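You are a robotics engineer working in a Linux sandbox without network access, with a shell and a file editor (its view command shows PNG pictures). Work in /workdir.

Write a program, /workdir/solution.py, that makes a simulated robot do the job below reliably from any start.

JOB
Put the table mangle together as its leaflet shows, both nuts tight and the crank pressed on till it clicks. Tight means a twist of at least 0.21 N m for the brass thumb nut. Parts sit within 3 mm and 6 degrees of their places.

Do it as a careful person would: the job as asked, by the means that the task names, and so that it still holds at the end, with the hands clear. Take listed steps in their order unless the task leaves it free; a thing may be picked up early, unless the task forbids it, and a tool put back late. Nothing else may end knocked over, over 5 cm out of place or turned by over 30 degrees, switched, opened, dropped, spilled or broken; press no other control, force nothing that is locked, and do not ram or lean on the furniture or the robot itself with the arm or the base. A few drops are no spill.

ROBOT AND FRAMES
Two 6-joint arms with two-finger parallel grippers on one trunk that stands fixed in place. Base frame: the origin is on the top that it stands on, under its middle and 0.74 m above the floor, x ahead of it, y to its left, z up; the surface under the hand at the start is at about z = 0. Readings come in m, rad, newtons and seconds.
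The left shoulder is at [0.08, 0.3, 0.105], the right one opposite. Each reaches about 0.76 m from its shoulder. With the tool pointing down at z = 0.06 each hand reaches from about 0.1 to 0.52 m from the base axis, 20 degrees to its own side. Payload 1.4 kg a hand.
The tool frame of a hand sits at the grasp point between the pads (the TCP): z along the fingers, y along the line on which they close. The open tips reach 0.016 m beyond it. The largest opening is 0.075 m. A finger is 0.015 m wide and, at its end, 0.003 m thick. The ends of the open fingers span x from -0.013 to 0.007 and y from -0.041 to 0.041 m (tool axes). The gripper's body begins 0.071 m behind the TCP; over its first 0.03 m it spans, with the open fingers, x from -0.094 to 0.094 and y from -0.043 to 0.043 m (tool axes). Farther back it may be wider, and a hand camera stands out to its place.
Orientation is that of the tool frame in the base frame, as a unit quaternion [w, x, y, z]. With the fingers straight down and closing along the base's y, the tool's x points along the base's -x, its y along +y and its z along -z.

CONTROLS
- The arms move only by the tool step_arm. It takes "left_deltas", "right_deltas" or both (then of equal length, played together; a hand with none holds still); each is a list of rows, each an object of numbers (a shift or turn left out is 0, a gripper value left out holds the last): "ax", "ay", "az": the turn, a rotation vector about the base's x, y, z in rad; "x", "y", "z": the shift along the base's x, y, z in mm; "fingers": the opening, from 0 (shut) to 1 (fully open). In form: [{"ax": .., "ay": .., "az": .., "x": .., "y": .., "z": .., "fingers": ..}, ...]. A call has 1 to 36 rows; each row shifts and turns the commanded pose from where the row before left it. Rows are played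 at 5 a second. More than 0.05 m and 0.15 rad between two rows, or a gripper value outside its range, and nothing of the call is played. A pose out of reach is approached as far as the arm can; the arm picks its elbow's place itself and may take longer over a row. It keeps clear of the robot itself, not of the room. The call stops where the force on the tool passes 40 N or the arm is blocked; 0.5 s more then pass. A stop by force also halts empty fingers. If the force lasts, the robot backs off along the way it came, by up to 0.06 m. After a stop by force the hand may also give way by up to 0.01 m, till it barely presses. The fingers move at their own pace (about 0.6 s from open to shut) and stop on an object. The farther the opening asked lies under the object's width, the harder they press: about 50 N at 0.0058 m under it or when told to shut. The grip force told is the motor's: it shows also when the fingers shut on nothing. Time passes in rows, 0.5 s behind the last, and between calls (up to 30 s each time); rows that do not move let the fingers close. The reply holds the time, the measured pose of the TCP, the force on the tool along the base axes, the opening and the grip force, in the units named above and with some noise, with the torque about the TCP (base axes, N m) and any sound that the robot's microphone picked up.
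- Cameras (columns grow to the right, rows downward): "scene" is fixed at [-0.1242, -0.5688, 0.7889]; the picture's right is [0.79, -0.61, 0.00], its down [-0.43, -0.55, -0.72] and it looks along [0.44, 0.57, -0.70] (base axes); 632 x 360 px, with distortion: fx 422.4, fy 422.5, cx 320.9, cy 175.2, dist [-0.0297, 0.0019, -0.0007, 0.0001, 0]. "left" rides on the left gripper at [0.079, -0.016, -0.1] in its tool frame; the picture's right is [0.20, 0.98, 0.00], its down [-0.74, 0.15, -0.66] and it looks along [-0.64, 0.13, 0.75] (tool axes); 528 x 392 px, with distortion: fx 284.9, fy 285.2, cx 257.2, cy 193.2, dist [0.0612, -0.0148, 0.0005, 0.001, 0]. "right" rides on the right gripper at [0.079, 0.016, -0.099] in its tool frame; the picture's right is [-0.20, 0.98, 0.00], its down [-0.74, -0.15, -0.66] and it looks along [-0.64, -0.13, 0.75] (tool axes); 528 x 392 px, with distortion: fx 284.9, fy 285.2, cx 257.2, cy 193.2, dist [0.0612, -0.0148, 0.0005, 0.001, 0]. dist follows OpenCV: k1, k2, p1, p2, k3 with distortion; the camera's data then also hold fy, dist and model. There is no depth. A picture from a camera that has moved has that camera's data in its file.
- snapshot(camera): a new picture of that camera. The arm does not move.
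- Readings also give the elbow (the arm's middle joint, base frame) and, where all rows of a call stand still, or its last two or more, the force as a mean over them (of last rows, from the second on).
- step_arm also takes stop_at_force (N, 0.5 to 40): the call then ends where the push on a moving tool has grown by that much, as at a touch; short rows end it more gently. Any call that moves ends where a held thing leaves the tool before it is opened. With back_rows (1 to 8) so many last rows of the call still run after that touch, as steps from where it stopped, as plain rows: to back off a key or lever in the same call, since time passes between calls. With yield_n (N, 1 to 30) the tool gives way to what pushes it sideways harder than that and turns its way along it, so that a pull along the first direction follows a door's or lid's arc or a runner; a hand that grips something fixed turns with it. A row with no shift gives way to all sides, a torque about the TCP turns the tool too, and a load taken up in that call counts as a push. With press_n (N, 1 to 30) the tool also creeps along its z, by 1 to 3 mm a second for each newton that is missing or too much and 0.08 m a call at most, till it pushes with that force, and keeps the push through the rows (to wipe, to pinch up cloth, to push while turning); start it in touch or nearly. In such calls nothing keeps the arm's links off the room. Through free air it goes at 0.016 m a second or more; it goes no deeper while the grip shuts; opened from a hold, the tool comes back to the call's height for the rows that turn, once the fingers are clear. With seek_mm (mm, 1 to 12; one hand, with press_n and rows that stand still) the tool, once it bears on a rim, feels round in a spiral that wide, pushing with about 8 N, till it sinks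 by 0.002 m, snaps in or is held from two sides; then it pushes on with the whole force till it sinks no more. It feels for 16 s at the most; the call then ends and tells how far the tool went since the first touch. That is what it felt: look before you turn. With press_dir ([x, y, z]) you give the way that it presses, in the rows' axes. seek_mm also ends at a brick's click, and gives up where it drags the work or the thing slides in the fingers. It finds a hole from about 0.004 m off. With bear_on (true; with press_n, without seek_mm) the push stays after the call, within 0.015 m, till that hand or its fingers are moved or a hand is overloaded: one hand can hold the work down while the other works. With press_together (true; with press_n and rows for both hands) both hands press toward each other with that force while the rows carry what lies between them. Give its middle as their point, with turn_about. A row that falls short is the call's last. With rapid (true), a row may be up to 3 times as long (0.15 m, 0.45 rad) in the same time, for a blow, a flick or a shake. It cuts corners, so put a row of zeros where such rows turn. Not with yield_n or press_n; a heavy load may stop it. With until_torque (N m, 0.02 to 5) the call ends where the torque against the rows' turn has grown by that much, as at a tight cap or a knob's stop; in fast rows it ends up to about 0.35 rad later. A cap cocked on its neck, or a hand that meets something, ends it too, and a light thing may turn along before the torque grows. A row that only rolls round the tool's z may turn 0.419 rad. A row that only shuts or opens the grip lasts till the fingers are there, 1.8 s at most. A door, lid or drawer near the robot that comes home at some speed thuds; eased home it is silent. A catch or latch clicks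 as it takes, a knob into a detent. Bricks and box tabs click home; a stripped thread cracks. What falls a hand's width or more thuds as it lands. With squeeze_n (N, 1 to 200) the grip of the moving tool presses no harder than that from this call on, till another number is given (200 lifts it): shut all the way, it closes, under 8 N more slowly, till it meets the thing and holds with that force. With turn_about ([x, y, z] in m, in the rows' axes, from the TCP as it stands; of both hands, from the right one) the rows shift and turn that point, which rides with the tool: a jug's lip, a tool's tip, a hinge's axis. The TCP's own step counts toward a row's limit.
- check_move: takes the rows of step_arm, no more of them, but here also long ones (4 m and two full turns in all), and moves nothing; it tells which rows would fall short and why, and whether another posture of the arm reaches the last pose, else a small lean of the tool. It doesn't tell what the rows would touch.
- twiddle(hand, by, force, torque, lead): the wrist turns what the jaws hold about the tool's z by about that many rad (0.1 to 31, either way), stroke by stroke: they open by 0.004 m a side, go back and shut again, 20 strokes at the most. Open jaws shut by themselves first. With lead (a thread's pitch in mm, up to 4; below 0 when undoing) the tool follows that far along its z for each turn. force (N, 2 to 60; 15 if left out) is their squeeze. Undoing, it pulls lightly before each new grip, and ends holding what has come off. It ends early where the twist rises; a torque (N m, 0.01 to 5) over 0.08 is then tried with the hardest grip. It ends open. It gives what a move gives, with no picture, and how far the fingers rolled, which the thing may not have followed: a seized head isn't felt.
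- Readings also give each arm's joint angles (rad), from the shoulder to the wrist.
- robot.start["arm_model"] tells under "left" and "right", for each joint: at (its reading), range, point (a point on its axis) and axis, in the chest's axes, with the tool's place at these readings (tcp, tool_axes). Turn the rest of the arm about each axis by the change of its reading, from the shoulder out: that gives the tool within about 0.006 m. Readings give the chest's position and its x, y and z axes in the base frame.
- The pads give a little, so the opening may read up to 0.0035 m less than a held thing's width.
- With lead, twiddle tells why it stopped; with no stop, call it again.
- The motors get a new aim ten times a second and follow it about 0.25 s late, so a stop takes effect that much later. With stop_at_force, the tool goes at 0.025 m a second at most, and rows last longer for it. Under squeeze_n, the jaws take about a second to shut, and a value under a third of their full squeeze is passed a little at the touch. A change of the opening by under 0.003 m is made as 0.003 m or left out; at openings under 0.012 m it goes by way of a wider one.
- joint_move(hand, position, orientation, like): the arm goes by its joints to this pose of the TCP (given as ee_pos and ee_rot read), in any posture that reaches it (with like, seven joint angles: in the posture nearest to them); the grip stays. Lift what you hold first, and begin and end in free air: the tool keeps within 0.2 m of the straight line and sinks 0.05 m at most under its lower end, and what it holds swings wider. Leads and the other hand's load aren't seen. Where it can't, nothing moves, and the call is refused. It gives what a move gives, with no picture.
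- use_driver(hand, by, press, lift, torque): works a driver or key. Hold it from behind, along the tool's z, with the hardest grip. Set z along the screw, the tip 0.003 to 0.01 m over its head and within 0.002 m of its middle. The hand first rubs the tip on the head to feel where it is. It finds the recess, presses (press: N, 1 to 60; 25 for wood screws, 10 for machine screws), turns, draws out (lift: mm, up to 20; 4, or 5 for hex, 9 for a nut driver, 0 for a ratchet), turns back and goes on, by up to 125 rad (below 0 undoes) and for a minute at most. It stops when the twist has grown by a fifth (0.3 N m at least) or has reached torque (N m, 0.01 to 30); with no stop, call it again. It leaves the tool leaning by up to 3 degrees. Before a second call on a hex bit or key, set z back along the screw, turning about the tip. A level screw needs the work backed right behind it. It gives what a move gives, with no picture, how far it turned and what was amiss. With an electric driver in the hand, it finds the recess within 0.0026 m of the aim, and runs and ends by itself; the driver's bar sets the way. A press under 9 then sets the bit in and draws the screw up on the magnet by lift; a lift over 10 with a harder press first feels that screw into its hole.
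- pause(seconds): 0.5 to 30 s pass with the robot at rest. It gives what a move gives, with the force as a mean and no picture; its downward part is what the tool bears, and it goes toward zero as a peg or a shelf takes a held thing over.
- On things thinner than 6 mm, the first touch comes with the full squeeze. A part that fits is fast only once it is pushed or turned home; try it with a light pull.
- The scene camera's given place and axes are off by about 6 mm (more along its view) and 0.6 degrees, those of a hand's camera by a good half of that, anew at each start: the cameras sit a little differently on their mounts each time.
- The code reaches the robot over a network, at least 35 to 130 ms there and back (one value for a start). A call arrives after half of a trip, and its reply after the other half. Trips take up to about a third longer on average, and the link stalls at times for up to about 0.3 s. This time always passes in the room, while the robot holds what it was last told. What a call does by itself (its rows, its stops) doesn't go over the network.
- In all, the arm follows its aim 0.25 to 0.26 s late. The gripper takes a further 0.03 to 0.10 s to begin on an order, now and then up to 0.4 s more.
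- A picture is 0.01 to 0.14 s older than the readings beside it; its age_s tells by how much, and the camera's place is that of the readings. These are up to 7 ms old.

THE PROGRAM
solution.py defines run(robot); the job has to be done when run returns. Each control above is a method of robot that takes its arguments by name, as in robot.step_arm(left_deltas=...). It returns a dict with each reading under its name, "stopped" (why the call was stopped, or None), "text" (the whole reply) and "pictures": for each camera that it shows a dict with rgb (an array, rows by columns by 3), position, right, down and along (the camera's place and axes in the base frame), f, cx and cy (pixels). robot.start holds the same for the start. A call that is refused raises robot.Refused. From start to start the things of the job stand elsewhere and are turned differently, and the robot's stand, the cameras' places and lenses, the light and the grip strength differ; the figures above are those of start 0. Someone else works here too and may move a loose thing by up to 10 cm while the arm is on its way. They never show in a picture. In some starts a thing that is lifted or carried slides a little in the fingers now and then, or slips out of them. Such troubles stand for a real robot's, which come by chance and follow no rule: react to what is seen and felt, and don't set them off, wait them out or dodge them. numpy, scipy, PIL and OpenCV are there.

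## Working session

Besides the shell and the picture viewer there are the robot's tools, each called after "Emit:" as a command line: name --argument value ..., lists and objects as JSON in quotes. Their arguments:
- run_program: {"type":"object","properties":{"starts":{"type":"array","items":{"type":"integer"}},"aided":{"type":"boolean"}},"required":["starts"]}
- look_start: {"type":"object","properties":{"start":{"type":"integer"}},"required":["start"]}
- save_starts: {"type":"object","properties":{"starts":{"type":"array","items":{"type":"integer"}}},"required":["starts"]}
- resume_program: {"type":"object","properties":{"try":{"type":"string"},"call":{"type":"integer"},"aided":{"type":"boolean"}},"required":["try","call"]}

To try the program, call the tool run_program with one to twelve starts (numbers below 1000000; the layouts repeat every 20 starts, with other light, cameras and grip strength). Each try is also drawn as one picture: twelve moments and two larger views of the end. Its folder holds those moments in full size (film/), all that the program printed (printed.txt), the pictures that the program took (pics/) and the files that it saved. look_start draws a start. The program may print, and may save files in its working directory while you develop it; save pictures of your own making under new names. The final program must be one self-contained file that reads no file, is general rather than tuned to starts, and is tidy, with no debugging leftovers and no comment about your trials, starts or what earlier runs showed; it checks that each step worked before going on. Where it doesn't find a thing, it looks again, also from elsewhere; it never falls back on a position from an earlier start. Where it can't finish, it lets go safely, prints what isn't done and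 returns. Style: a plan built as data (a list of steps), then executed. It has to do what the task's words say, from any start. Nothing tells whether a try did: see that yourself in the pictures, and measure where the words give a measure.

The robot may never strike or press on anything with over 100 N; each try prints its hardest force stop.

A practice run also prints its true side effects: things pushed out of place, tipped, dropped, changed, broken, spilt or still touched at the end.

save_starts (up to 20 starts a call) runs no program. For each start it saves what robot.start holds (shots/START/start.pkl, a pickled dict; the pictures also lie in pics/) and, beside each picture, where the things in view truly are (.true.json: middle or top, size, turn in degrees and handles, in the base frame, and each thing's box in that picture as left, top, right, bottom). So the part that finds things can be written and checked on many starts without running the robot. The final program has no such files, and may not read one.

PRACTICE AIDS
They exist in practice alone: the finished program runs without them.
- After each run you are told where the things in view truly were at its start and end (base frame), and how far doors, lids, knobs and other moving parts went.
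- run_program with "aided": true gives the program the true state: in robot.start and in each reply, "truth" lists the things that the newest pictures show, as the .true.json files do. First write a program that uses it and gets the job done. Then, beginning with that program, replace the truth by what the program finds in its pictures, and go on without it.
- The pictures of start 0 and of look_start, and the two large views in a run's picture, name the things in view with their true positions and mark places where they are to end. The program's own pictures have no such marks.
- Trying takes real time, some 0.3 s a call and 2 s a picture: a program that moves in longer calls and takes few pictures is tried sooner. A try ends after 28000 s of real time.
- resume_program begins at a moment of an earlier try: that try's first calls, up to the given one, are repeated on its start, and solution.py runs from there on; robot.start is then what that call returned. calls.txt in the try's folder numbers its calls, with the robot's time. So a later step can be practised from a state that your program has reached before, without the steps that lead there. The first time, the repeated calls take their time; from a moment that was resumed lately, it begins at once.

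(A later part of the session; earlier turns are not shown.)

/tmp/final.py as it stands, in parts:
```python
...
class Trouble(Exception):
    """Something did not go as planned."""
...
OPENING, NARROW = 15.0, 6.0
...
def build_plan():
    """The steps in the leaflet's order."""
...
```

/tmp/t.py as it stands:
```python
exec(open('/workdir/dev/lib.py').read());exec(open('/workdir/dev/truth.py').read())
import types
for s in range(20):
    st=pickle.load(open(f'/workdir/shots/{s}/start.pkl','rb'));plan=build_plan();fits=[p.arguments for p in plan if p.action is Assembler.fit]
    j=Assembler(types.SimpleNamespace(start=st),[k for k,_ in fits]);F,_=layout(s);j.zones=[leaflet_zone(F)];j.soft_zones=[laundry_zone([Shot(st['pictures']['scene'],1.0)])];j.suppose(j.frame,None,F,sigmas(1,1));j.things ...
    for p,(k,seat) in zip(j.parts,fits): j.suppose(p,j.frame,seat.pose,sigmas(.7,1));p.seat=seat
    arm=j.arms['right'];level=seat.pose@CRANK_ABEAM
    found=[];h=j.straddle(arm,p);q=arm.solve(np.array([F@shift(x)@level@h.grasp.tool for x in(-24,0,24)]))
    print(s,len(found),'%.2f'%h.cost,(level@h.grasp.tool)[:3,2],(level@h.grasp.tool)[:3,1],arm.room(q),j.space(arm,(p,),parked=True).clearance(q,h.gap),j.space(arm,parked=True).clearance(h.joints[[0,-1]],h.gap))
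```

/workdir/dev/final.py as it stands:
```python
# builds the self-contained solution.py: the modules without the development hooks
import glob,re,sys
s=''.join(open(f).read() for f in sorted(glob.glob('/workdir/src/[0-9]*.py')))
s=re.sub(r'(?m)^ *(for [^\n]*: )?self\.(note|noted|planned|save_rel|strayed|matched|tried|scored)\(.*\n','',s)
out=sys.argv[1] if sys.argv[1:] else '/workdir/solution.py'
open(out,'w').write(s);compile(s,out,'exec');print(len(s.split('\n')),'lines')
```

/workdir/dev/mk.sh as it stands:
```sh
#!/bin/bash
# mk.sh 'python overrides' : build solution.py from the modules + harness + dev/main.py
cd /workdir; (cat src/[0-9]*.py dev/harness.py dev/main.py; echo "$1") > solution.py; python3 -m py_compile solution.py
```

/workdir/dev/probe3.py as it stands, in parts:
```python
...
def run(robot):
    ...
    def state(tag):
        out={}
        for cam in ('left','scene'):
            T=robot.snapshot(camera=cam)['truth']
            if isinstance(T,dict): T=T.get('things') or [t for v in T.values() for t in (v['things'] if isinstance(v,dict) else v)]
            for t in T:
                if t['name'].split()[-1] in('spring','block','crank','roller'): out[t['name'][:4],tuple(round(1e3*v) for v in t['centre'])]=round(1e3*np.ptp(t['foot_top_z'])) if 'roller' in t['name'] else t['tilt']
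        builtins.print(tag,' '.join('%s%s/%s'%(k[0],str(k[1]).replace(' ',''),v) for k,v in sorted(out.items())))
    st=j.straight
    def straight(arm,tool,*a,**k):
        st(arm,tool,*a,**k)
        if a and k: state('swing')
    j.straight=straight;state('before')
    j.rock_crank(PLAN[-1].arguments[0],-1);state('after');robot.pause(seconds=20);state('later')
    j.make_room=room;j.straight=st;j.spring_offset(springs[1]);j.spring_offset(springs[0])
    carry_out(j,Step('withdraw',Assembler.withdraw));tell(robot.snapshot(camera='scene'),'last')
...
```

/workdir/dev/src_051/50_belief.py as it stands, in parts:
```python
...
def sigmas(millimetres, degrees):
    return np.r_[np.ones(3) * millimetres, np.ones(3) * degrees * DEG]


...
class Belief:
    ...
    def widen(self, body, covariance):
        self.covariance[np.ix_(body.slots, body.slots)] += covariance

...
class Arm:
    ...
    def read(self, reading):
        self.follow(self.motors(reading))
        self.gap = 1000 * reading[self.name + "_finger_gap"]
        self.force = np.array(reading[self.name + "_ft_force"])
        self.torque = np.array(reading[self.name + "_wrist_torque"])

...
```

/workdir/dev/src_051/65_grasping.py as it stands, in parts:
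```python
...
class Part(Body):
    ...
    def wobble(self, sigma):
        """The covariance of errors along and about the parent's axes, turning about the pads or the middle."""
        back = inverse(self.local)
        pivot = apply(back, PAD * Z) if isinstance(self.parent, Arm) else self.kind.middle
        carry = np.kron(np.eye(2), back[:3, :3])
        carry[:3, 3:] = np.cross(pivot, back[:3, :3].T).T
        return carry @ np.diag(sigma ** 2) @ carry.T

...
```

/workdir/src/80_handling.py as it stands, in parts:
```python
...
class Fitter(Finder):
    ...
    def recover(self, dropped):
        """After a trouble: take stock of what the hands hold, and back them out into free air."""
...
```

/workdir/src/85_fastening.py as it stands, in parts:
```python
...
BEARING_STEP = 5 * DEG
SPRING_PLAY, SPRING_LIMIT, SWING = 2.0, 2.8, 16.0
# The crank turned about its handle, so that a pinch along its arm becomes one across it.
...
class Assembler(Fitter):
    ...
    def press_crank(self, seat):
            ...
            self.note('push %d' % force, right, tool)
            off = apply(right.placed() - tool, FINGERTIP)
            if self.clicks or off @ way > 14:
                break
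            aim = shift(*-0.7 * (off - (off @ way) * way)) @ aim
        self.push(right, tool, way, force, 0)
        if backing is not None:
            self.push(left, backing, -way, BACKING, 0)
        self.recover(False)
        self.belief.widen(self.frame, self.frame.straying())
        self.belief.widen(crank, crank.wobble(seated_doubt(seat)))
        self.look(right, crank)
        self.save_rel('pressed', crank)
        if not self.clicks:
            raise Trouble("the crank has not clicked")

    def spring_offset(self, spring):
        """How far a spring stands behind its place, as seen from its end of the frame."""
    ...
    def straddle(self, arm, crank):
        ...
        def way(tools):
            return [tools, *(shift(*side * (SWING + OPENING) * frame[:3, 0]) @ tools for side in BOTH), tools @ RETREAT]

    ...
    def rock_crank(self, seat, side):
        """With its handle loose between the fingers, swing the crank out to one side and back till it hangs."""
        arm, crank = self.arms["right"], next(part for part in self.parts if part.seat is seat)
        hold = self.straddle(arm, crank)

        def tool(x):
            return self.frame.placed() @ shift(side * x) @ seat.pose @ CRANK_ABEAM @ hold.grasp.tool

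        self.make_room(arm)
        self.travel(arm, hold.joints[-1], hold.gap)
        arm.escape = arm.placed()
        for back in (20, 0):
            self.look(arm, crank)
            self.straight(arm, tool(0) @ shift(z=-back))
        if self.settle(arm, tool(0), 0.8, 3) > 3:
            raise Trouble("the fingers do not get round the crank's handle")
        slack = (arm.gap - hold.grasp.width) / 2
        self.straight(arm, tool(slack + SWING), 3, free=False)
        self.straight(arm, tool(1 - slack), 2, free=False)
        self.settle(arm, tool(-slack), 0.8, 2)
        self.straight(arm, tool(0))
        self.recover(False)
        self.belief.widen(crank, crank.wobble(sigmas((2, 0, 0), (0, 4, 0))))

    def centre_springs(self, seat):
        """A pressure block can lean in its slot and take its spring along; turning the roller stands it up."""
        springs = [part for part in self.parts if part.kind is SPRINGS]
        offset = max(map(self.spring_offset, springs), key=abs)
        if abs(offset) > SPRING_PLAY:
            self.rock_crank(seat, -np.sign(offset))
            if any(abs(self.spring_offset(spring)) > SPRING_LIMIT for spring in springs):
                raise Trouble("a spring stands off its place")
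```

Emit:
resume_program --try "052_start838" --call 1073 --aided true

```text
start 838: the program ran to its end; ended at 2003 s after 69 calls; force stops 0; side effects: none; picture: runs/056_start838/film.png
truly, at the start (base frame, m): mangle frame middle [0.392, -0.015, 0.091], turned -87.0 degrees; bronze bearing middle [0.204, -0.362, 0.016], turned -90.0 degrees; pressure block middle [0.262, -0.362, 0.023], turned -90.0 degrees; coil spring middle [0.316, -0.362, 0.017], turned -90.0 degrees; bronze bearing middle [0.102, -0.426, 0.012], turned -4.0 degrees; pressure block middle [0.262, -0.434, 0.023], turned -90.0 degrees; coil spring middle [0.316, -0.434, 0.017], turned -90.0 degrees; wooden roller middle [0.166, -0.025, 0.032], turned -2.0 degrees; rubber roller middle [0.241, -0.039, 0.032], turned -2.0 degrees; feed board middle [0.276, 0.314, 0.015], turned -4.0 degrees; feed board middle [0.294, 0.233, 0.015], turned 0.0 degrees; top beam middle [0.295, 0.405, 0.02], turned 0.0 degrees; brass thumb nut middle [0.368, -0.362, 0.012], turned -90.0 degrees; brass thumb nut middle [0.368, -0.434, 0.012], turned -90.0 degrees; mangle crank middle [0.436, -0.397, 0.015], turned -1.0 degrees; long parts tray middle [0.295, 0.323, 0.006], turned -90.0 degrees
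truly, at the end (base frame, m): mangle frame middle [0.392, -0.015, 0.091], turned -87.0 degrees; pressure block middle [0.384, 0.109, 0.121], turned -87.0 degrees; coil spring middle [0.381, 0.109, 0.14], turned -60.0 degrees; wooden roller middle [0.392, -0.015, 0.058], turned 3.0 degrees; rubber roller middle [0.392, -0.024, 0.102], turned 3.0 degrees; feed board middle [0.443, -0.012, 0.077], turned 93.0 degrees; feed board middle [0.339, -0.018, 0.077], turned -87.0 degrees; top beam middle [0.392, -0.014, 0.171], turned -86.0 degrees; brass thumb nut middle [0.422, -0.138, 0.173], turned -70.0 degrees; brass thumb nut middle [0.362, 0.107, 0.173], turned -34.0 degrees
scene frame [392, -15, 91] 0
scene roller [393, -24, 102] 90
#15 block [398, -138, 121] 4
#15 spring [396, -139, 140] 4
#15 block [384, 109, 121] 4
#15 spring [381, 109, 140] 4
#17 crank [403, -197, 71] 90
REL #34 offset -2.6 [ -2.1 124.2 127.8] [-0.1 -2.2 -0. ]
before coil(381,109,140)/4 coil(396,-139,140)/4 mang(403,-197,71)/90 pres(384,109,121)/4 pres(398,-138,121)/4 rubb(393,-24,102)/53 wood(391,-15,58)/61
swing coil(383,109,141)/2 coil(384,109,141)/1 mang(392,-198,73)/90 pres(384,109,121)/2 pres(385,109,121)/1 rubb(393,-24,102)/49 wood(391,-15,58)/61
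swing coil(383,109,141)/0 mang(401,-197,71)/90 pres(384,109,121)/0 rubb(391,-24,102)/52 wood(392,-15,58)/62
after coil(381,109,140)/4 mang(404,-197,71)/90 pres(384,109,121)/4 rubb(392,-24,102)/54 wood(392,-15,58)/62
later coil(381,109,140)/4 mang(404,-197,71)/90 pres(384,109,121)/4 rubb(392,-24,102)/54 wood(392,-15,58)/62
#50 roller [392, -24, 102] 90
#50 crank [404, -197, 71] 90
REL #50 offset -2.5 [ -2.1 124.1 128.1] [-0.1 -1.8 -0. ]
#54 block [398, -139, 121] 4
REL #54 offset -2.7 [  -2.1 -123.9  128.7] [ 0.  -2.8 -0. ]
```

```bash
cd /workdir && cp dev/final_051.py solution.py; d=$(ls -d runs/*_start838 | tail -1); echo $d; cat $d/printed.txt; grep " spring sup" $d/log.txt | cut -c1-170
```

```text
runs/056_start838
scene frame [392, -15, 91] 0
scene roller [393, -24, 102] 90
#15 block [398, -138, 121] 4
#15 spring [396, -139, 140] 4
#15 block [384, 109, 121] 4
#15 spring [381, 109, 140] 4
#17 crank [403, -197, 71] 90
REL #34 offset -2.6 [ -2.1 124.2 127.8] [-0.1 -2.2 -0. ]
before coil(381,109,140)/4 coil(396,-139,140)/4 mang(403,-197,71)/90 pres(384,109,121)/4 pres(398,-138,121)/4 rubb(393,-24,102)/53 wood(391,-15,58)/61
swing coil(383,109,141)/2 coil(384,109,141)/1 mang(392,-198,73)/90 pres(384,109,121)/2 pres(385,109,121)/1 rubb(393,-24,102)/49 wood(391,-15,58)/61
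swing coil(383,109,141)/0 mang(401,-197,71)/90 pres(384,109,121)/0 rubb(391,-24,102)/52 wood(392,-15,58)/62
after coil(381,109,140)/4 mang(404,-197,71)/90 pres(384,109,121)/4 rubb(392,-24,102)/54 wood(392,-15,58)/62
later coil(381,109,140)/4 mang(404,-197,71)/90 pres(384,109,121)/4 rubb(392,-24,102)/54 wood(392,-15,58)/62
#50 roller [392, -24, 102] 90
#50 crank [404, -197, 71] 90
REL #50 offset -2.5 [ -2.1 124.1 128.1] [-0.1 -1.8 -0. ]
#54 block [398, -139, 121] 4
REL #54 offset -2.7 [  -2.1 -123.9  128.7] [ 0.  -2.8 -0. ]
    #34 l spring sup 0.40 n 62 fit [-2.1  1.7 -0.7] [-0.8 -3.7 -0. ]
    #50 l spring sup 0.41 n 54 fit [-2.1  0.5 -0.4] [-0.6 -3.2 -0. ]
    #54 r spring sup 0.36 n 61 fit [-2.1  0.2  0.2] [ 0.  -4.5  0. ]
```

```bash
cd /workdir && python3 - <<'E'
p='src/85_fastening.py';s=open(p).read()
old=s[s.index("        self.straight(arm, tool(1 - slack)"):s.index("        self.recover(False)\n        self.belief.widen(crank, crank.wobble(sigmas((2, 0, 0)")]
s=s.replace(old,'''        self.straight(arm, tool(slack + 6), 2, free=False)
        self.straight(arm, tool(1), 0.5, free=False)
''').replace("SWING = 2.0, 2.8, 16.0","SWING = 2.0, 2.8, 24.0").replace("self.rock_crank(seat, -np.sign(offset))","self.rock_crank(seat, np.sign(offset))")
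open(p,'w').write(s)
s=open('dev/probe3.py').read()
s=s.replace("robot.pause(seconds=20);state('later')","robot.pause(seconds=5);state('later');robot.pause(seconds=30);state('later');robot.pause(seconds=30);state('later')")
open('dev/probe3.py','w').write(s)
E
dev/mk.sh "$(cat dev/probe3.py)"
```

```text
(no output)
```

Emit:
resume_program --try "052_start838" --call 1073 --aided true

```text
start 838: the program ran to its end; ended at 2050 s after 74 calls; force stops 0; side effects: none; picture: runs/057_start838/film.png
truly, at the start (base frame, m): mangle frame middle [0.392, -0.015, 0.091], turned -87.0 degrees; bronze bearing middle [0.204, -0.362, 0.016], turned -90.0 degrees; pressure block middle [0.262, -0.362, 0.023], turned -90.0 degrees; coil spring middle [0.316, -0.362, 0.017], turned -90.0 degrees; bronze bearing middle [0.102, -0.426, 0.012], turned -4.0 degrees; pressure block middle [0.262, -0.434, 0.023], turned -90.0 degrees; coil spring middle [0.316, -0.434, 0.017], turned -90.0 degrees; wooden roller middle [0.166, -0.025, 0.032], turned -2.0 degrees; rubber roller middle [0.241, -0.039, 0.032], turned -2.0 degrees; feed board middle [0.276, 0.314, 0.015], turned -4.0 degrees; feed board middle [0.294, 0.233, 0.015], turned 0.0 degrees; top beam middle [0.295, 0.405, 0.02], turned 0.0 degrees; brass thumb nut middle [0.368, -0.362, 0.012], turned -90.0 degrees; brass thumb nut middle [0.368, -0.434, 0.012], turned -90.0 degrees; mangle crank middle [0.436, -0.397, 0.015], turned -1.0 degrees; long parts tray middle [0.295, 0.323, 0.006], turned -90.0 degrees
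truly, at the end (base frame, m): mangle frame middle [0.392, -0.015, 0.091], turned -87.0 degrees; pressure block middle [0.384, 0.109, 0.121], turned -87.0 degrees; coil spring middle [0.383, 0.109, 0.141], turned -60.0 degrees; wooden roller middle [0.392, -0.015, 0.058], turned 3.0 degrees; rubber roller middle [0.391, -0.024, 0.102], turned 3.0 degrees; feed board middle [0.443, -0.012, 0.077], turned 93.0 degrees; feed board middle [0.339, -0.018, 0.077], turned -87.0 degrees; top beam middle [0.392, -0.014, 0.171], turned -86.0 degrees; brass thumb nut middle [0.422, -0.138, 0.173], turned -70.0 degrees; brass thumb nut middle [0.362, 0.107, 0.173], turned -34.0 degrees
scene frame [392, -15, 91] 0
scene roller [393, -24, 102] 90
#15 block [398, -138, 121] 4
#15 spring [396, -139, 140] 4
#15 block [384, 109, 121] 4
#15 spring [381, 109, 140] 4
#17 crank [403, -197, 71] 90
REL #33 offset -2.5 [ -1.9 124.1 128. ] [-0.1 -2.4  0. ]
before coil(381,109,140)/4 coil(396,-139,140)/4 mang(403,-197,71)/90 pres(384,109,121)/4 pres(398,-138,121)/4 rubb(393,-24,102)/53 wood(391,-15,58)/61
swing coil(383,109,141)/1 mang(392,-198,73)/90 pres(384,109,121)/1 rubb(393,-24,102)/49 wood(391,-15,58)/61
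swing coil(383,109,141)/0 mang(393,-198,72)/90 pres(384,109,121)/0 rubb(392,-24,102)/46 wood(391,-15,58)/62
swing coil(383,109,141)/1 mang(400,-197,71)/90 pres(384,109,121)/1 rubb(391,-24,102)/51 wood(392,-15,58)/62
after coil(383,109,141)/1 mang(400,-197,71)/90 pres(384,109,121)/1 rubb(391,-24,102)/51 wood(392,-15,58)/62
later coil(383,109,141)/1 mang(400,-197,71)/90 pres(384,109,121)/1 rubb(391,-24,102)/51 wood(392,-15,58)/62
later coil(383,109,141)/1 mang(400,-197,71)/90 pres(384,109,121)/1 rubb(391,-24,102)/51 wood(392,-15,58)/62
later coil(383,109,141)/1 mang(400,-197,71)/90 pres(384,109,121)/1 rubb(391,-24,102)/51 wood(392,-15,58)/62
#47 block [384, 109, 121] 1
#47 spring [383, 109, 141] 1
#47 roller [391, -24, 102] 90
#47 crank [400, -197, 71] 90
REL #47 offset -0.6 [ -0.8 124.1 128.1] [-0.1  0.9  0. ]
#51 block [399, -139, 121] 1
#51 spring [398, -139, 141] 1
REL #51 offset -1.0 [  -1.2 -123.8  129.6] [-0.   0.7  0. ]
```

```bash
cd /workdir && cp dev/final_051.py solution.py; d=$(ls -d runs/*_start838 | tail -1); echo $d; grep " spring sup" $d/log.txt | cut -c1-170
```

```text
runs/057_start838
    #33 l spring sup 0.44 n 56 fit [-2.   0.5 -0.7] [-0.7 -4.  -0. ]
    #47 l spring sup 0.40 n 68 fit [-0.7  1.7 -0.2] [-0.4  1.1  0. ]
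    #51 r spring sup 0.42 n 72 fit [-1.2  1.4  1.3] [-0.5  0.7  0. ]
```

```bash
cd /workdir && python3 - <<'E'
p='src/85_fastening.py';s=open(p).read()
s=s.replace("SPRING_PLAY, SPRING_LIMIT, SWING = 2.0, 2.8, 24.0","SPRING_PLAY, SPRING_LIMIT, SWING = 1.8, 2.5, 24.0")
old='''            if any(abs(self.spring_offset(spring)) > SPRING_LIMIT for spring in springs):'''
new='''            limit = min(SPRING_PLAY + 0.2 * (1 + self.attempt), SPRING_LIMIT)
            if any(abs(self.spring_offset(spring)) > limit for spring in springs):'''
assert old in s;s=s.replace(old,new)
s=s.replace("swing the crank out to one side and back till it hangs.","swing the crank out to one side and ease it back.")
s=s.replace("(SWING + OPENING) * frame","(SWING + 10) * frame")
open(p,'w').write(s)
E
python3 /tmp/t.py | cut -c1-110 | sed -n '1p;4p;8p;17p;20p'; python3 dev/final.py && python3 dev/lint.py solution.py 120 v; cp solution.py dev/final_058.py; rm -rf dev/src_058; cp -r src dev/src_058; diff dev/final_051.py solution.py; python3 -c "import solution; print(len(solution.build_plan()))"
```

```text
0 0 0.42 [ 0.    0.57 -0.82] [1. 0. 0.] [0.53 0.49 0.43] [31.28 31.28 31.28] [ 7.59 27.31]
3 0 0.39 [ 0.    0.57 -0.82] [-1.  0. -0.] [0.83 0.75 0.66] [12.72 21.09 12.72] [ 7.65 27.31]
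7 0 0.42 [ 0.    0.64 -0.77] [-1.  0. -0.] [0.63 0.5  0.35] [19.23 29.29 19.23] [ 7.64 26.47]
16 0 0.42 [ 0.    0.57 -0.82] [1. 0. 0.] [0.46 0.4  0.32] [31.28 31.28 31.28] [ 7.59 27.31]
19 0 0.41 [ 0.    0.57 -0.82] [-1.  0. -0.] [0.71 0.67 0.62] [12.72 21.09 12.72] [ 7.65 27.31]
3181 lines
unread attributes []
undefined self. ['cells', 'xs', 'ys']
undefined names []
unread fields MixUp ['pivot', 'step']
unread fields Errand ['part', 'hand', 'index']
3181 lines; {110: 139, 120: 0, 125: 0, 130: 0}
2896c2896
< # Screwing nuts down and pressing the crank on
---
> # Screwing nuts down, pressing the crank on and centring the springs
2903a2904,2906
> SPRING_PLAY, SPRING_LIMIT, SWING = 1.8, 2.5, 24.0
> # The crank turned about its handle, so that a pinch along its arm becomes one across it.
> CRANK_ABEAM = shift(*HANDLE) @ turn(Y, math.pi / 2) @ shift(*-HANDLE)
2908c2911
<     """Also screws the nuts down and presses the crank on."""
---
>     """Also screws the nuts down, presses the crank on and centres the springs."""
3053a3057,3113
>     def spring_offset(self, spring):
>         """How far a spring stands behind its place, as seen from its end of the frame."""
>         arm, along, taken = self.arms["left" if spring.seat.pose[1, 3] > 0 else "right"], self.frame.placed()[:3, 1], []
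>         self.make_room(arm)
>         for _ in range(3):
>             self.suppose(spring, self.frame, spring.seat.pose, sigmas((1.8, 0.7, 0.7), (1, 3, 0)))
>             if self.view(arm, spring, taken, aspect=lambda ways: np.abs(ways @ along)) and self.look(arm, spring):
>                 return apply(spring.local, SPRINGS.middle)[0]
>             taken.append(arm.joints)
>         raise Trouble("a spring cannot be made out")
> 
>     def straddle(self, arm, crank):
>         """The hold that has the open fingers on both sides of the hanging crank's handle, with room to swing it."""
>         frame, space = self.frame.placed(), self.space(arm, (crank,), parked=True)
>         endwise = {k: grasp for k, grasp in enumerate(CRANKS.grasps) if grasp.swivels and grasp.tool[1, 2] > 0.55}
> 
>         def way(tools):
>             return [tools, *(shift(*side * (SWING + 10) * frame[:3, 0]) @ tools for side in BOTH), tools @ RETREAT]
> 
>         found = holds(space, CRANKS, endwise, frame @ crank.seat.pose @ CRANK_ABEAM, way)
>         if not found:
>             raise Trouble("the crank's handle is out of reach")
>         return min(found.values(), key=lambda hold: hold.cost + DICE.uniform(0, 0.1 * self.attempt))
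> 
>     def rock_crank(self, seat, side):
>         """With its handle loose between the fingers, swing the crank out to one side and ease it back."""
>         arm, crank = self.arms["right"], next(part for part in self.parts if part.seat is seat)
>         hold = self.straddle(arm, crank)
> 
>         def tool(x):
>             return self.frame.placed() @ shift(side * x) @ seat.pose @ CRANK_ABEAM @ hold.grasp.tool
> 
>         self.make_room(arm)
>         self.travel(arm, hold.joints[-1], hold.gap)
>         arm.escape = arm.placed()
>         for back in (20, 0):
>             self.look(arm, crank)
>             self.straight(arm, tool(0) @ shift(z=-back))
>         if self.settle(arm, tool(0), 0.8, 3) > 3:
>             raise Trouble("the fingers do not get round the crank's handle")
>         slack = (arm.gap - hold.grasp.width) / 2
>         self.straight(arm, tool(slack + SWING), 3, free=False)
>         self.straight(arm, tool(slack + 6), 2, free=False)
>         self.straight(arm, tool(1), 0.5, free=False)
>         self.recover(False)
>         self.belief.widen(crank, crank.wobble(sigmas((2, 0, 0), (0, 4, 0))))
> 
>     def centre_springs(self, seat):
>         """A pressure block can lean in its slot and take its spring along; turning the roller stands it up."""
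>         springs = [part for part in self.parts if part.kind is SPRINGS]
>         offset = max(map(self.spring_offset, springs), key=abs)
>         if abs(offset) > SPRING_PLAY:
>             self.rock_crank(seat, np.sign(offset))
>             limit = min(SPRING_PLAY + 0.2 * (1 + self.attempt), SPRING_LIMIT)
>             if any(abs(self.spring_offset(spring)) > limit for spring in springs):
>                 raise Trouble("a spring stands off its place")
> 
3070c3130
<     """The steps in the leaflet's order."""
---
>     """The steps in the leaflet's order, and a last check."""
3091a3152
>         Step("centre the springs", Assembler.centre_springs, (crank,)),
22
```

```bash
cd /workdir && python3 - <<'E'
p='src/85_fastening.py';s=open(p).read()
a=s.index("            limit = min(SPRING_PLAY")
s=s[:a]+'''            offset = max(map(self.spring_offset, springs), key=abs)
        if abs(offset) > min(SPRING_PLAY + 0.2 * (1 + self.attempt), SPRING_LIMIT):
            raise Trouble("a spring stands off its place")
        print(f"The springs are seen within {abs(offset):.1f} mm of the middle between their pillars.")
'''
open(p,'w').write(s)
E
python3 dev/final.py && python3 dev/lint.py solution.py 120 v; cp solution.py dev/final_058.py; rm -rf dev/src_058; cp -r src dev/src_058; sed -n '/def centre_springs/,/^ATTEMPTS/p' solution.py; python3 -c "import solution; print(len(solution.build_plan()))"
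```

```text
3182 lines
unread attributes []
undefined self. ['cells', 'xs', 'ys']
undefined names []
unread fields MixUp ['pivot', 'step']
unread fields Errand ['part', 'hand', 'index']
3182 lines; {110: 139, 120: 0, 125: 0, 130: 0}
    def centre_springs(self, seat):
        """A pressure block can lean in its slot and take its spring along; turning the roller stands it up."""
        springs = [part for part in self.parts if part.kind is SPRINGS]
        offset = max(map(self.spring_offset, springs), key=abs)
        if abs(offset) > SPRING_PLAY:
            self.rock_crank(seat, np.sign(offset))
            offset = max(map(self.spring_offset, springs), key=abs)
        if abs(offset) > min(SPRING_PLAY + 0.2 * (1 + self.attempt), SPRING_LIMIT):
            raise Trouble("a spring stands off its place")
        print(f"The springs are seen within {abs(offset):.1f} mm of the middle between their pillars.")


# ----------------------------------------------------------------------------
# The plan
# ----------------------------------------------------------------------------

ATTEMPTS = 14
22
```

Emit:
run_program --starts '[842,843,844,845,846,847,848,849,850,851]' --aided false

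```text
start 842: the program ran to its end; ended at 2175 s after 1221 calls; force stops 0; side effects: none; picture: runs/058_start842/film.png
truly, at the start (base frame, m): mangle frame middle [0.434, 0.007, 0.091], turned -91.0 degrees; bronze bearing middle [0.238, -0.443, 0.012], turned 8.0 degrees; pressure block middle [0.319, -0.255, 0.023], turned -94.0 degrees; coil spring middle [0.373, -0.259, 0.017], turned -94.0 degrees; bronze bearing middle [0.256, -0.323, 0.016], turned -94.0 degrees; pressure block middle [0.314, -0.327, 0.023], turned -94.0 degrees; coil spring middle [0.368, -0.33, 0.017], turned -94.0 degrees; wooden roller middle [0.214, -0.017, 0.032], turned 6.0 degrees; rubber roller middle [0.291, -0.02, 0.032], turned 6.0 degrees; feed board middle [0.317, 0.31, 0.015], turned 5.0 degrees; feed board middle [0.325, 0.23, 0.015], turned 5.0 degrees; top beam middle [0.309, 0.401, 0.02], turned 5.0 degrees; brass thumb nut middle [0.425, -0.262, 0.012], turned -94.0 degrees; brass thumb nut middle [0.42, -0.334, 0.012], turned -94.0 degrees; mangle crank middle [0.49, -0.302, 0.015], turned -5.0 degrees; small parts tray middle [0.381, -0.295, 0.006], turned -94.0 degrees
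truly, at the end (base frame, m): mangle frame middle [0.434, 0.007, 0.091], turned -91.0 degrees; bronze bearing middle [0.436, 0.131, 0.046], turned -91.0 degrees; pressure block middle [0.432, -0.116, 0.121], turned -91.0 degrees; pressure block middle [0.436, 0.132, 0.121], turned 89.0 degrees; coil spring middle [0.437, 0.132, 0.141], turned 18.0 degrees; wooden roller middle [0.434, 0.009, 0.058], turned -1.0 degrees; rubber roller middle [0.434, -0.002, 0.102], turned -1.0 degrees; feed board middle [0.485, 0.006, 0.077], turned 89.0 degrees; feed board middle [0.382, 0.008, 0.077], turned -91.0 degrees; top beam middle [0.433, 0.008, 0.171], turned -91.0 degrees; brass thumb nut middle [0.454, -0.117, 0.173], turned -92.0 degrees; brass thumb nut middle [0.413, 0.132, 0.173], turned -56.0 degrees; mangle crank middle [0.434, -0.175, 0.071], turned -1.0 degrees
fit the wooden roller: the wooden roller is not where it was
A nut is down and has stood a twist of 0.40 N m.
A nut is down and has stood a twist of 0.27 N m.
centre the springs: a spring cannot be made out
The springs are seen within 1.3 mm of the middle between their pillars.
The mangle is put together.

start 843: the program ran to its end; ended at 2040 s after 1172 calls; force stops 0; side effects: none; picture: runs/058_start843/film.png
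truly, at the start (base frame, m): mangle frame middle [0.402, 0.251, 0.091], turned -95.0 degrees; bronze bearing middle [0.064, -0.136, 0.012], turned -105.0 degrees; pressure block middle [0.264, -0.017, 0.023], turned -89.0 degrees; bronze bearing middle [0.185, -0.204, 0.012], turned 97.0 degrees; pressure block middle [0.265, -0.089, 0.023], turned -89.0 degrees; coil spring middle [0.319, -0.089, 0.017], turned -89.0 degrees; wooden roller middle [0.186, 0.233, 0.032], turned -2.0 degrees; rubber roller middle [0.262, 0.22, 0.032], turned -2.0 degrees; feed board middle [0.281, 0.56, 0.015], turned -4.0 degrees; feed board middle [0.276, 0.48, 0.015], turned -4.0 degrees; top beam middle [0.287, 0.652, 0.02], turned -4.0 degrees; brass thumb nut middle [0.371, -0.088, 0.012], turned -89.0 degrees; yellow t-shirt middle [0.333, -0.301, 0.032], its own corners (two of the hem, then the upper outer ends) [[0.254, -0.305, 0.001], [0.326, -0.297, 0.001], [0.382, -0.399, 0.001], [0.278, -0.224, 0.001]], the middle of its top edge [0.417, -0.323, 0.005], 21% lying open; roller rest middle [0.225, 0.232, 0.018], turned -92.0 degrees; small parts tray middle [0.329, -0.053, 0.006], turned -89.0 degrees; long parts tray middle [0.281, 0.57, 0.006], turned -94.0 degrees
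truly, at the end (base frame, m): mangle frame middle [0.402, 0.251, 0.091], turned -95.0 degrees; pressure block middle [0.39, 0.128, 0.121], turned -95.0 degrees; coil spring middle [0.389, 0.128, 0.141], turned -50.0 degrees; pressure block middle [0.412, 0.375, 0.121], turned -95.0 degrees; coil spring middle [0.411, 0.375, 0.141], turned -25.0 degrees; wooden roller middle [0.402, 0.25, 0.058], turned -5.0 degrees; rubber roller middle [0.4, 0.242, 0.102], turned -5.0 degrees; feed board middle [0.454, 0.247, 0.077], turned 85.0 degrees; feed board middle [0.35, 0.255, 0.077], turned -95.0 degrees; top beam middle [0.401, 0.25, 0.171], turned 85.0 degrees; brass thumb nut middle [0.39, 0.376, 0.173], turned -38.0 degrees; mangle crank middle [0.383, 0.069, 0.071], turned 175.0 degrees
A nut is down and has stood a twist of 0.44 N m.
A nut is down and has stood a twist of 0.30 N m.
fit the crank: the crank is not where it was
The springs are seen within 1.4 mm of the middle between their pillars.
The mangle is put together.

start 844: the program ran to its end; ended at 1860 s after 1110 calls; force stops 0; side effects: none; picture: runs/058_start844/film.png
truly, at the start (base frame, m): mangle frame middle [0.39, -0.033, 0.091], turned -93.0 degrees; bronze bearing middle [0.202, -0.37, 0.016], turned -142.0 degrees; pressure block middle [0.271, -0.358, 0.023], turned -89.0 degrees; coil spring middle [0.325, -0.357, 0.017], turned -89.0 degrees; pressure block middle [0.273, -0.43, 0.023], turned -89.0 degrees; coil spring middle [0.327, -0.429, 0.017], turned -89.0 degrees; wooden roller middle [0.164, -0.115, 0.032], turned 6.0 degrees; rubber roller middle [0.241, -0.118, 0.032], turned 6.0 degrees; feed board middle [0.277, 0.301, 0.015], turned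 -1.0 degrees; feed board middle [0.276, 0.221, 0.015], turned -1.0 degrees; top beam middle [0.278, 0.393, 0.02], turned -1.0 degrees; brass thumb nut middle [0.377, -0.356, 0.012], turned -89.0 degrees; brass thumb nut middle [0.379, -0.428, 0.012], turned -89.0 degrees; mangle crank middle [0.446, -0.39, 0.015], turned 0.0 degrees; long parts tray middle [0.277, 0.311, 0.006], turned -91.0 degrees; small parts tray middle [0.336, -0.393, 0.006], turned -89.0 degrees
truly, at the end (base frame, m): mangle frame middle [0.39, -0.033, 0.091], turned -93.0 degrees; pressure block middle [0.396, 0.091, 0.121], turned -93.0 degrees; coil spring middle [0.396, 0.091, 0.141], turned -74.0 degrees; wooden roller middle [0.389, -0.031, 0.058], turned -3.0 degrees; rubber roller middle [0.39, -0.042, 0.102], turned -3.0 degrees; feed board middle [0.442, -0.036, 0.077], turned 87.0 degrees; feed board middle [0.338, -0.03, 0.077], turned -93.0 degrees; top beam middle [0.39, -0.032, 0.171], turned -93.0 degrees; brass thumb nut middle [0.406, -0.158, 0.173], turned -64.0 degrees; brass thumb nut middle [0.374, 0.092, 0.173], turned -33.0 degrees
fit the left nut: the nut is not where it was
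A nut is down and has stood a twist of 0.28 N m.
A nut is down and has stood a twist of 0.27 N m.
The springs are seen within 1.2 mm of the middle between their pillars.
The mangle is put together.

start 845: the program ran to its end; ended at 2064 s after 1182 calls; force stops 0; side effects: none; picture: runs/058_start845/film.png
truly, at the start (base frame, m): mangle frame middle [0.446, 0.106, 0.091], turned -89.0 degrees; bronze bearing middle [0.265, -0.242, 0.016], turned 8.0 degrees; pressure block middle [0.325, -0.209, 0.023], turned -91.0 degrees; coil spring middle [0.379, -0.209, 0.017], turned -91.0 degrees; bronze bearing middle [0.161, -0.303, 0.012], turned 120.0 degrees; pressure block middle [0.324, -0.281, 0.023], turned -91.0 degrees; coil spring middle [0.378, -0.281, 0.017], turned -91.0 degrees; wooden roller middle [0.232, 0.049, 0.032], turned 0.0 degrees; rubber roller middle [0.308, 0.038, 0.032], turned 0.0 degrees; feed board middle [0.319, 0.417, 0.015], turned -3.0 degrees; feed board middle [0.315, 0.337, 0.015], turned -3.0 degrees; top beam middle [0.323, 0.509, 0.02], turned -3.0 degrees; brass thumb nut middle [0.431, -0.21, 0.012], turned -91.0 degrees; brass thumb nut middle [0.43, -0.282, 0.012], turned -91.0 degrees; mangle crank middle [0.499, -0.246, 0.015], turned -2.0 degrees; small parts tray middle [0.389, -0.245, 0.006], turned -91.0 degrees
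truly, at the end (base frame, m): mangle frame middle [0.446, 0.106, 0.091], turned -89.0 degrees; pressure block middle [0.444, 0.23, 0.121], turned 91.0 degrees; coil spring middle [0.443, 0.23, 0.141], turned -11.0 degrees; wooden roller middle [0.446, 0.107, 0.058], turned 1.0 degrees; rubber roller middle [0.446, 0.097, 0.102], turned 1.0 degrees; feed board middle [0.498, 0.106, 0.077], turned 91.0 degrees; feed board middle [0.394, 0.105, 0.077], turned -89.0 degrees; top beam middle [0.446, 0.107, 0.171], turned -89.0 degrees; brass thumb nut middle [0.471, -0.018, 0.173], turned -96.0 degrees; brass thumb nut middle [0.422, 0.229, 0.173], turned -50.0 degrees; mangle crank middle [0.445, -0.077, 0.071], turned -179.0 degrees
A nut is down and has stood a twist of 0.45 N m.
A nut is down and has stood a twist of 0.36 N m.
fit the rear feed board: stopped in row 17 (left hand): the held thing left the tool; the commanded pose is now the measured one
centre the springs: a spring cannot be made out
The springs are seen within 1.9 mm of the middle between their pillars.
The mangle is put together.

start 846: the program ran to its end; ended at 2140 s after 1217 calls; force stops 0; side effects: none; picture: runs/058_start846/film.png
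truly, at the start (base frame, m): mangle frame middle [0.454, 0.116, 0.091], turned -96.0 degrees; bronze bearing middle [0.154, -0.276, 0.012], turned 77.0 degrees; pressure block middle [0.306, -0.204, 0.023], turned -90.0 degrees; coil spring middle [0.36, -0.204, 0.017], turned -90.0 degrees; bronze bearing middle [0.251, -0.297, 0.016], turned -119.0 degrees; pressure block middle [0.306, -0.276, 0.023], turned -90.0 degrees; coil spring middle [0.36, -0.276, 0.017], turned -90.0 degrees; wooden roller middle [0.212, 0.117, 0.032], turned 0.0 degrees; rubber roller middle [0.288, 0.106, 0.032], turned 0.0 degrees; feed board middle [0.357, 0.434, 0.015], turned -1.0 degrees; feed board middle [0.356, 0.354, 0.015], turned -1.0 degrees; top beam middle [0.358, 0.526, 0.02], turned -1.0 degrees; brass thumb nut middle [0.412, -0.204, 0.012], turned -90.0 degrees; brass thumb nut middle [0.412, -0.276, 0.012], turned -90.0 degrees; mangle crank middle [0.48, -0.24, 0.015], turned -1.0 degrees; small parts tray middle [0.37, -0.24, 0.006], turned -90.0 degrees
truly, at the end (base frame, m): mangle frame middle [0.454, 0.116, 0.091], turned -96.0 degrees; pressure block middle [0.442, -0.007, 0.121], turned -96.0 degrees; pressure block middle [0.468, 0.24, 0.121], turned 84.0 degrees; coil spring middle [0.469, 0.24, 0.141], turned -40.0 degrees; wooden roller middle [0.455, 0.118, 0.058], turned -6.0 degrees; rubber roller middle [0.453, 0.107, 0.102], turned -6.0 degrees; feed board middle [0.506, 0.111, 0.077], turned 84.0 degrees; feed board middle [0.402, 0.122, 0.077], turned -96.0 degrees; top beam middle [0.453, 0.116, 0.171], turned -96.0 degrees; brass thumb nut middle [0.463, -0.01, 0.173], turned -86.0 degrees; brass thumb nut middle [0.445, 0.242, 0.173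], turned -49.0 degrees
fit the left bearing: the bearing is not where it was
A nut is down and has stood a twist of 0.28 N m.
A nut is down and has stood a twist of 0.28 N m.
The springs are seen within 1.3 mm of the middle between their pillars.
The mangle is put together.

start 847: the program ran to its end; ended at 2561 s after 1324 calls; force stops 0; side effects: none; picture: runs/058_start847/film.png
truly, at the start (base frame, m): mangle frame middle [0.444, 0.204, 0.091], turned -85.0 degrees; bronze bearing middle [0.145, -0.227, 0.012], turned -163.0 degrees; pressure block middle [0.318, -0.098, 0.023], turned -87.0 degrees; coil spring middle [0.372, -0.095, 0.017], turned -87.0 degrees; bronze bearing middle [0.123, -0.177, 0.012], turned 146.0 degrees; pressure block middle [0.321, -0.17, 0.023], turned -87.0 degrees; coil spring middle [0.375, -0.167, 0.017], turned -87.0 degrees; wooden roller middle [0.228, 0.205, 0.032], turned -1.0 degrees; rubber roller middle [0.303, 0.192, 0.032], turned -1.0 degrees; feed board middle [0.368, 0.567, 0.015], turned 1.0 degrees; feed board middle [0.369, 0.487, 0.015], turned 1.0 degrees; top beam middle [0.366, 0.659, 0.02], turned 1.0 degrees; brass thumb nut middle [0.424, -0.093, 0.012], turned -87.0 degrees; brass thumb nut middle [0.427, -0.165, 0.012], turned -87.0 degrees; mangle crank middle [0.494, -0.126, 0.015], turned 2.0 degrees; yellow t-shirt middle [0.383, -0.351, 0.032], its own corners (two of the hem, then the upper outer ends) [[0.304, -0.355, 0.001], [0.376, -0.347, 0.001], [0.432, -0.449, 0.001], [0.328, -0.274, 0.001]], the middle of its top edge [0.467, -0.373, 0.005], 21% lying open
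truly, at the end (base frame, m): mangle frame middle [0.444, 0.204, 0.091], turned -85.0 degrees; pressure block middle [0.434, 0.328, 0.121], turned -85.0 degrees; coil spring middle [0.435, 0.328, 0.141], turned -35.0 degrees; wooden roller middle [0.444, 0.204, 0.058], turned 5.0 degrees; rubber roller middle [0.446, 0.194, 0.102], turned 5.0 degrees; feed board middle [0.496, 0.209, 0.077], turned 95.0 degrees; feed board middle [0.392, 0.199, 0.077], turned -85.0 degrees; top beam middle [0.443, 0.204, 0.171], turned -85.0 degrees; brass thumb nut middle [0.477, 0.082, 0.173], turned -92.0 degrees; brass thumb nut middle [0.411, 0.325, 0.173], turned -46.0 degrees; mangle crank middle [0.463, 0.022, 0.071], turned 5.0 degrees
fit the left bearing: the bearing is not where it was
A nut is down and has stood a twist of 0.33 N m.
A nut is down and has stood a twist of 0.35 N m.
centre the springs: a spring stands off its place
centre the springs: a spring stands off its place
centre the springs: a spring stands off its place
centre the springs: a spring stands off its place
centre the springs: a spring stands off its place
The springs are seen within 2.2 mm of the middle between their pillars.
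The mangle is put together.

start 848: the program ran to its end; ended at 1965 s after 1143 calls; force stops 0; side effects: none; picture: runs/058_start848/film.png
truly, at the start (base frame, m): mangle frame middle [0.391, 0.123, 0.091], turned -87.0 degrees; bronze bearing middle [0.204, -0.167, 0.016], turned -72.0 degrees; pressure block middle [0.252, -0.203, 0.023], turned -92.0 degrees; coil spring middle [0.306, -0.205, 0.017], turned -92.0 degrees; bronze bearing middle [0.204, -0.293, 0.016], turned 142.0 degrees; pressure block middle [0.249, -0.275, 0.023], turned -92.0 degrees; coil spring middle [0.303, -0.277, 0.017], turned -92.0 degrees; wooden roller middle [0.178, 0.058, 0.032], turned 1.0 degrees; rubber roller middle [0.254, 0.049, 0.032], turned 1.0 degrees; feed board middle [0.291, 0.449, 0.015], turned -4.0 degrees; feed board middle [0.285, 0.369, 0.015], turned -4.0 degrees; top beam middle [0.297, 0.54, 0.02], turned -4.0 degrees; brass thumb nut middle [0.358, -0.207, 0.012], turned -92.0 degrees; brass thumb nut middle [0.355, -0.279, 0.012], turned -92.0 degrees; mangle crank middle [0.424, -0.245, 0.015], turned -3.0 degrees; small parts tray middle [0.315, -0.241, 0.006], turned -92.0 degrees
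truly, at the end (base frame, m): mangle frame middle [0.391, 0.123, 0.091], turned -87.0 degrees; pressure block middle [0.397, 0.0, 0.121], turned -87.0 degrees; pressure block middle [0.385, 0.248, 0.121], turned 93.0 degrees; coil spring middle [0.384, 0.248, 0.141], turned -14.0 degrees; wooden roller middle [0.391, 0.123, 0.058], turned 3.0 degrees; rubber roller middle [0.392, 0.114, 0.102], turned 3.0 degrees; feed board middle [0.443, 0.125, 0.077], turned 93.0 degrees; feed board middle [0.339, 0.121, 0.077], turned -87.0 degrees; top beam middle [0.391, 0.124, 0.171], turned -87.0 degrees; brass thumb nut middle [0.42, 0.001, 0.173], turned -102.0 degrees; brass thumb nut middle [0.363, 0.246, 0.173], turned 12.0 degrees
fit the left spring: the spring is not where it was
fit the left nut: there is something under the nut
A nut is down and has stood a twist of 0.32 N m.
A nut is down and has stood a twist of 0.29 N m.
The springs are seen within 1.3 mm of the middle between their pillars.
The mangle is put together.

start 849: the program ran to its end; ended at 2058 s after 1201 calls; force stops 0; side effects: none; picture: runs/058_start849/film.png
truly, at the start (base frame, m): mangle frame middle [0.452, 0.024, 0.091], turned -87.0 degrees; bronze bearing middle [0.225, -0.352, 0.016], turned 129.0 degrees; pressure block middle [0.286, -0.313, 0.023], turned -86.0 degrees; coil spring middle [0.34, -0.309, 0.017], turned -86.0 degrees; bronze bearing middle [0.127, -0.43, 0.012], turned -131.0 degrees; pressure block middle [0.291, -0.385, 0.023], turned -86.0 degrees; coil spring middle [0.344, -0.381, 0.017], turned -86.0 degrees; wooden roller middle [0.211, 0.005, 0.032], turned 13.0 degrees; rubber roller middle [0.288, 0.011, 0.032],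 turned 13.0 degrees; feed board middle [0.301, 0.352, 0.015], turned 5.0 degrees; feed board middle [0.309, 0.272, 0.015], turned 5.0 degrees; top beam middle [0.293, 0.444, 0.02], turned 5.0 degrees; brass thumb nut middle [0.392, -0.306, 0.012], turned -86.0 degrees; brass thumb nut middle [0.396, -0.378, 0.012], turned -86.0 degrees; mangle crank middle [0.462, -0.337, 0.015], turned 3.0 degrees; small parts tray middle [0.352, -0.345, 0.006], turned -86.0 degrees
truly, at the end (base frame, m): mangle frame middle [0.452, 0.024, 0.091], turned -87.0 degrees; pressure block middle [0.445, 0.148, 0.121], turned 93.0 degrees; coil spring middle [0.447, 0.148, 0.141], turned 51.0 degrees; wooden roller middle [0.452, 0.026, 0.058], turned 3.0 degrees; rubber roller middle [0.452, 0.015, 0.102], turned 3.0 degrees; feed board middle [0.503, 0.027, 0.077], turned 93.0 degrees; feed board middle [0.4, 0.021, 0.077], turned -87.0 degrees; top beam middle [0.451, 0.025, 0.171], turned -87.0 degrees; brass thumb nut middle [0.481, -0.099, 0.173], turned -74.0 degrees; brass thumb nut middle [0.422, 0.146, 0.173], turned 15.0 degrees; mangle crank middle [0.458, -0.159, 0.071], turned -177.0 degrees
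A nut is down and has stood a twist of 0.28 N m.
A nut is down and has stood a twist of 0.38 N m.
The springs are seen within 1.6 mm of the middle between their pillars.
The mangle is put together.

start 850: the program ran to its end; ended at 2149 s after 1220 calls; force stops 0; side effects: none; picture: runs/058_start850/film.png
truly, at the start (base frame, m): mangle frame middle [0.445, 0.026, 0.091], turned -88.0 degrees; bronze bearing middle [0.258, -0.288, 0.016], turned 41.0 degrees; pressure block middle [0.306, -0.304, 0.023], turned -90.0 degrees; coil spring middle [0.36, -0.304, 0.017], turned -90.0 degrees; bronze bearing middle [0.132, -0.389, 0.012], turned 109.0 degrees; pressure block middle [0.306, -0.376, 0.023], turned -90.0 degrees; coil spring middle [0.36, -0.376, 0.017], turned -90.0 degrees; wooden roller middle [0.211, -0.024, 0.032], turned -7.0 degrees; rubber roller middle [0.285, -0.044, 0.032], turned -7.0 degrees; feed board middle [0.413, 0.317, 0.015], turned -2.0 degrees; feed board middle [0.37, 0.25, 0.015], turned 0.0 degrees; top beam middle [0.37, 0.422, 0.02], turned 0.0 degrees; brass thumb nut middle [0.412, -0.304, 0.012], turned -90.0 degrees; brass thumb nut middle [0.412, -0.376, 0.012], turned -90.0 degrees; mangle crank middle [0.48, -0.34, 0.015], turned -1.0 degrees; long parts tray middle [0.37, 0.34, 0.006], turned -90.0 degrees
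truly, at the end (base frame, m): mangle frame middle [0.445, 0.026, 0.091], turned -88.0 degrees; pressure block middle [0.449, -0.098, 0.121], turned -88.0 degrees; pressure block middle [0.439, 0.15, 0.121], turned 92.0 degrees; coil spring middle [0.44, 0.15, 0.141], turned 21.0 degrees; wooden roller middle [0.445, 0.027, 0.058], turned 2.0 degrees; rubber roller middle [0.444, 0.016, 0.102], turned 2.0 degrees; feed board middle [0.497, 0.027, 0.077], turned 93.0 degrees; feed board middle [0.393, 0.023, 0.077], turned -88.0 degrees; top beam middle [0.444, 0.026, 0.171], turned -88.0 degrees; brass thumb nut middle [0.472, -0.097, 0.173], turned -79.0 degrees; brass thumb nut middle [0.417, 0.149, 0.173], turned -42.0 degrees; mangle crank middle [0.448, -0.157, 0.071], turned -178.0 degrees
A nut is down and has stood a twist of 0.27 N m.
A nut is down and has stood a twist of 0.37 N m.
The springs are seen within 1.4 mm of the middle between their pillars.
The mangle is put together.

start 851: the program ran to its end; ended at 2290 s after 1313 calls; force stops 0; side effects: none; picture: runs/058_start851/film.png
truly, at the start (base frame, m): mangle frame middle [0.445, 0.11, 0.091], turned -87.0 degrees; bronze bearing middle [0.246, -0.16, 0.016], turned 85.0 degrees; pressure block middle [0.306, -0.19, 0.023], turned -93.0 degrees; coil spring middle [0.36, -0.192, 0.017], turned -93.0 degrees; bronze bearing middle [0.156, -0.339, 0.012], turned -38.0 degrees; pressure block middle [0.303, -0.262, 0.023], turned -93.0 degrees; coil spring middle [0.357, -0.264, 0.017], turned -93.0 degrees; wooden roller middle [0.219, 0.052, 0.032], turned 1.0 degrees; rubber roller middle [0.295, 0.042, 0.032], turned 1.0 degrees; feed board middle [0.315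, 0.424, 0.015], turned 11.0 degrees; feed board middle [0.329, 0.345, 0.015], turned 11.0 degrees; top beam middle [0.298, 0.514, 0.02], turned 11.0 degrees; brass thumb nut middle [0.412, -0.194, 0.012], turned -93.0 degrees; brass thumb nut middle [0.409, -0.266, 0.012], turned -93.0 degrees; mangle crank middle [0.479, -0.233, 0.015], turned -4.0 degrees; small parts tray middle [0.369, -0.229, 0.006], turned -93.0 degrees
truly, at the end (base frame, m): mangle frame middle [0.445, 0.11, 0.091], turned -87.0 degrees; pressure block middle [0.45, -0.014, 0.121], turned -87.0 degrees; pressure block middle [0.439, 0.234, 0.121], turned 93.0 degrees; coil spring middle [0.441, 0.234, 0.141], turned -20.0 degrees; wooden roller middle [0.445, 0.112, 0.058], turned 3.0 degrees; rubber roller middle [0.445, 0.101, 0.102], turned -177.0 degrees; feed board middle [0.497, 0.113, 0.077], turned 93.0 degrees; feed board middle [0.393, 0.107, 0.077], turned -87.0 degrees; top beam middle [0.444, 0.111, 0.171], turned -87.0 degrees; brass thumb nut middle [0.473, -0.013, 0.173], turned -100.0 degrees; brass thumb nut middle [0.416, 0.233, 0.173], turned -8.0 degrees; mangle crank middle [0.448, -0.072, 0.071], turned -177.0 degrees
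fit the left spring: the spring is not where it was
A nut is down and has stood a twist of 0.39 N m.
A nut is down and has stood a twist of 0.28 N m.
centre the springs: a spring stands off its place
centre the springs: a spring stands off its place
The springs are seen within 2.2 mm of the middle between their pillars.
The mangle is put together.
```

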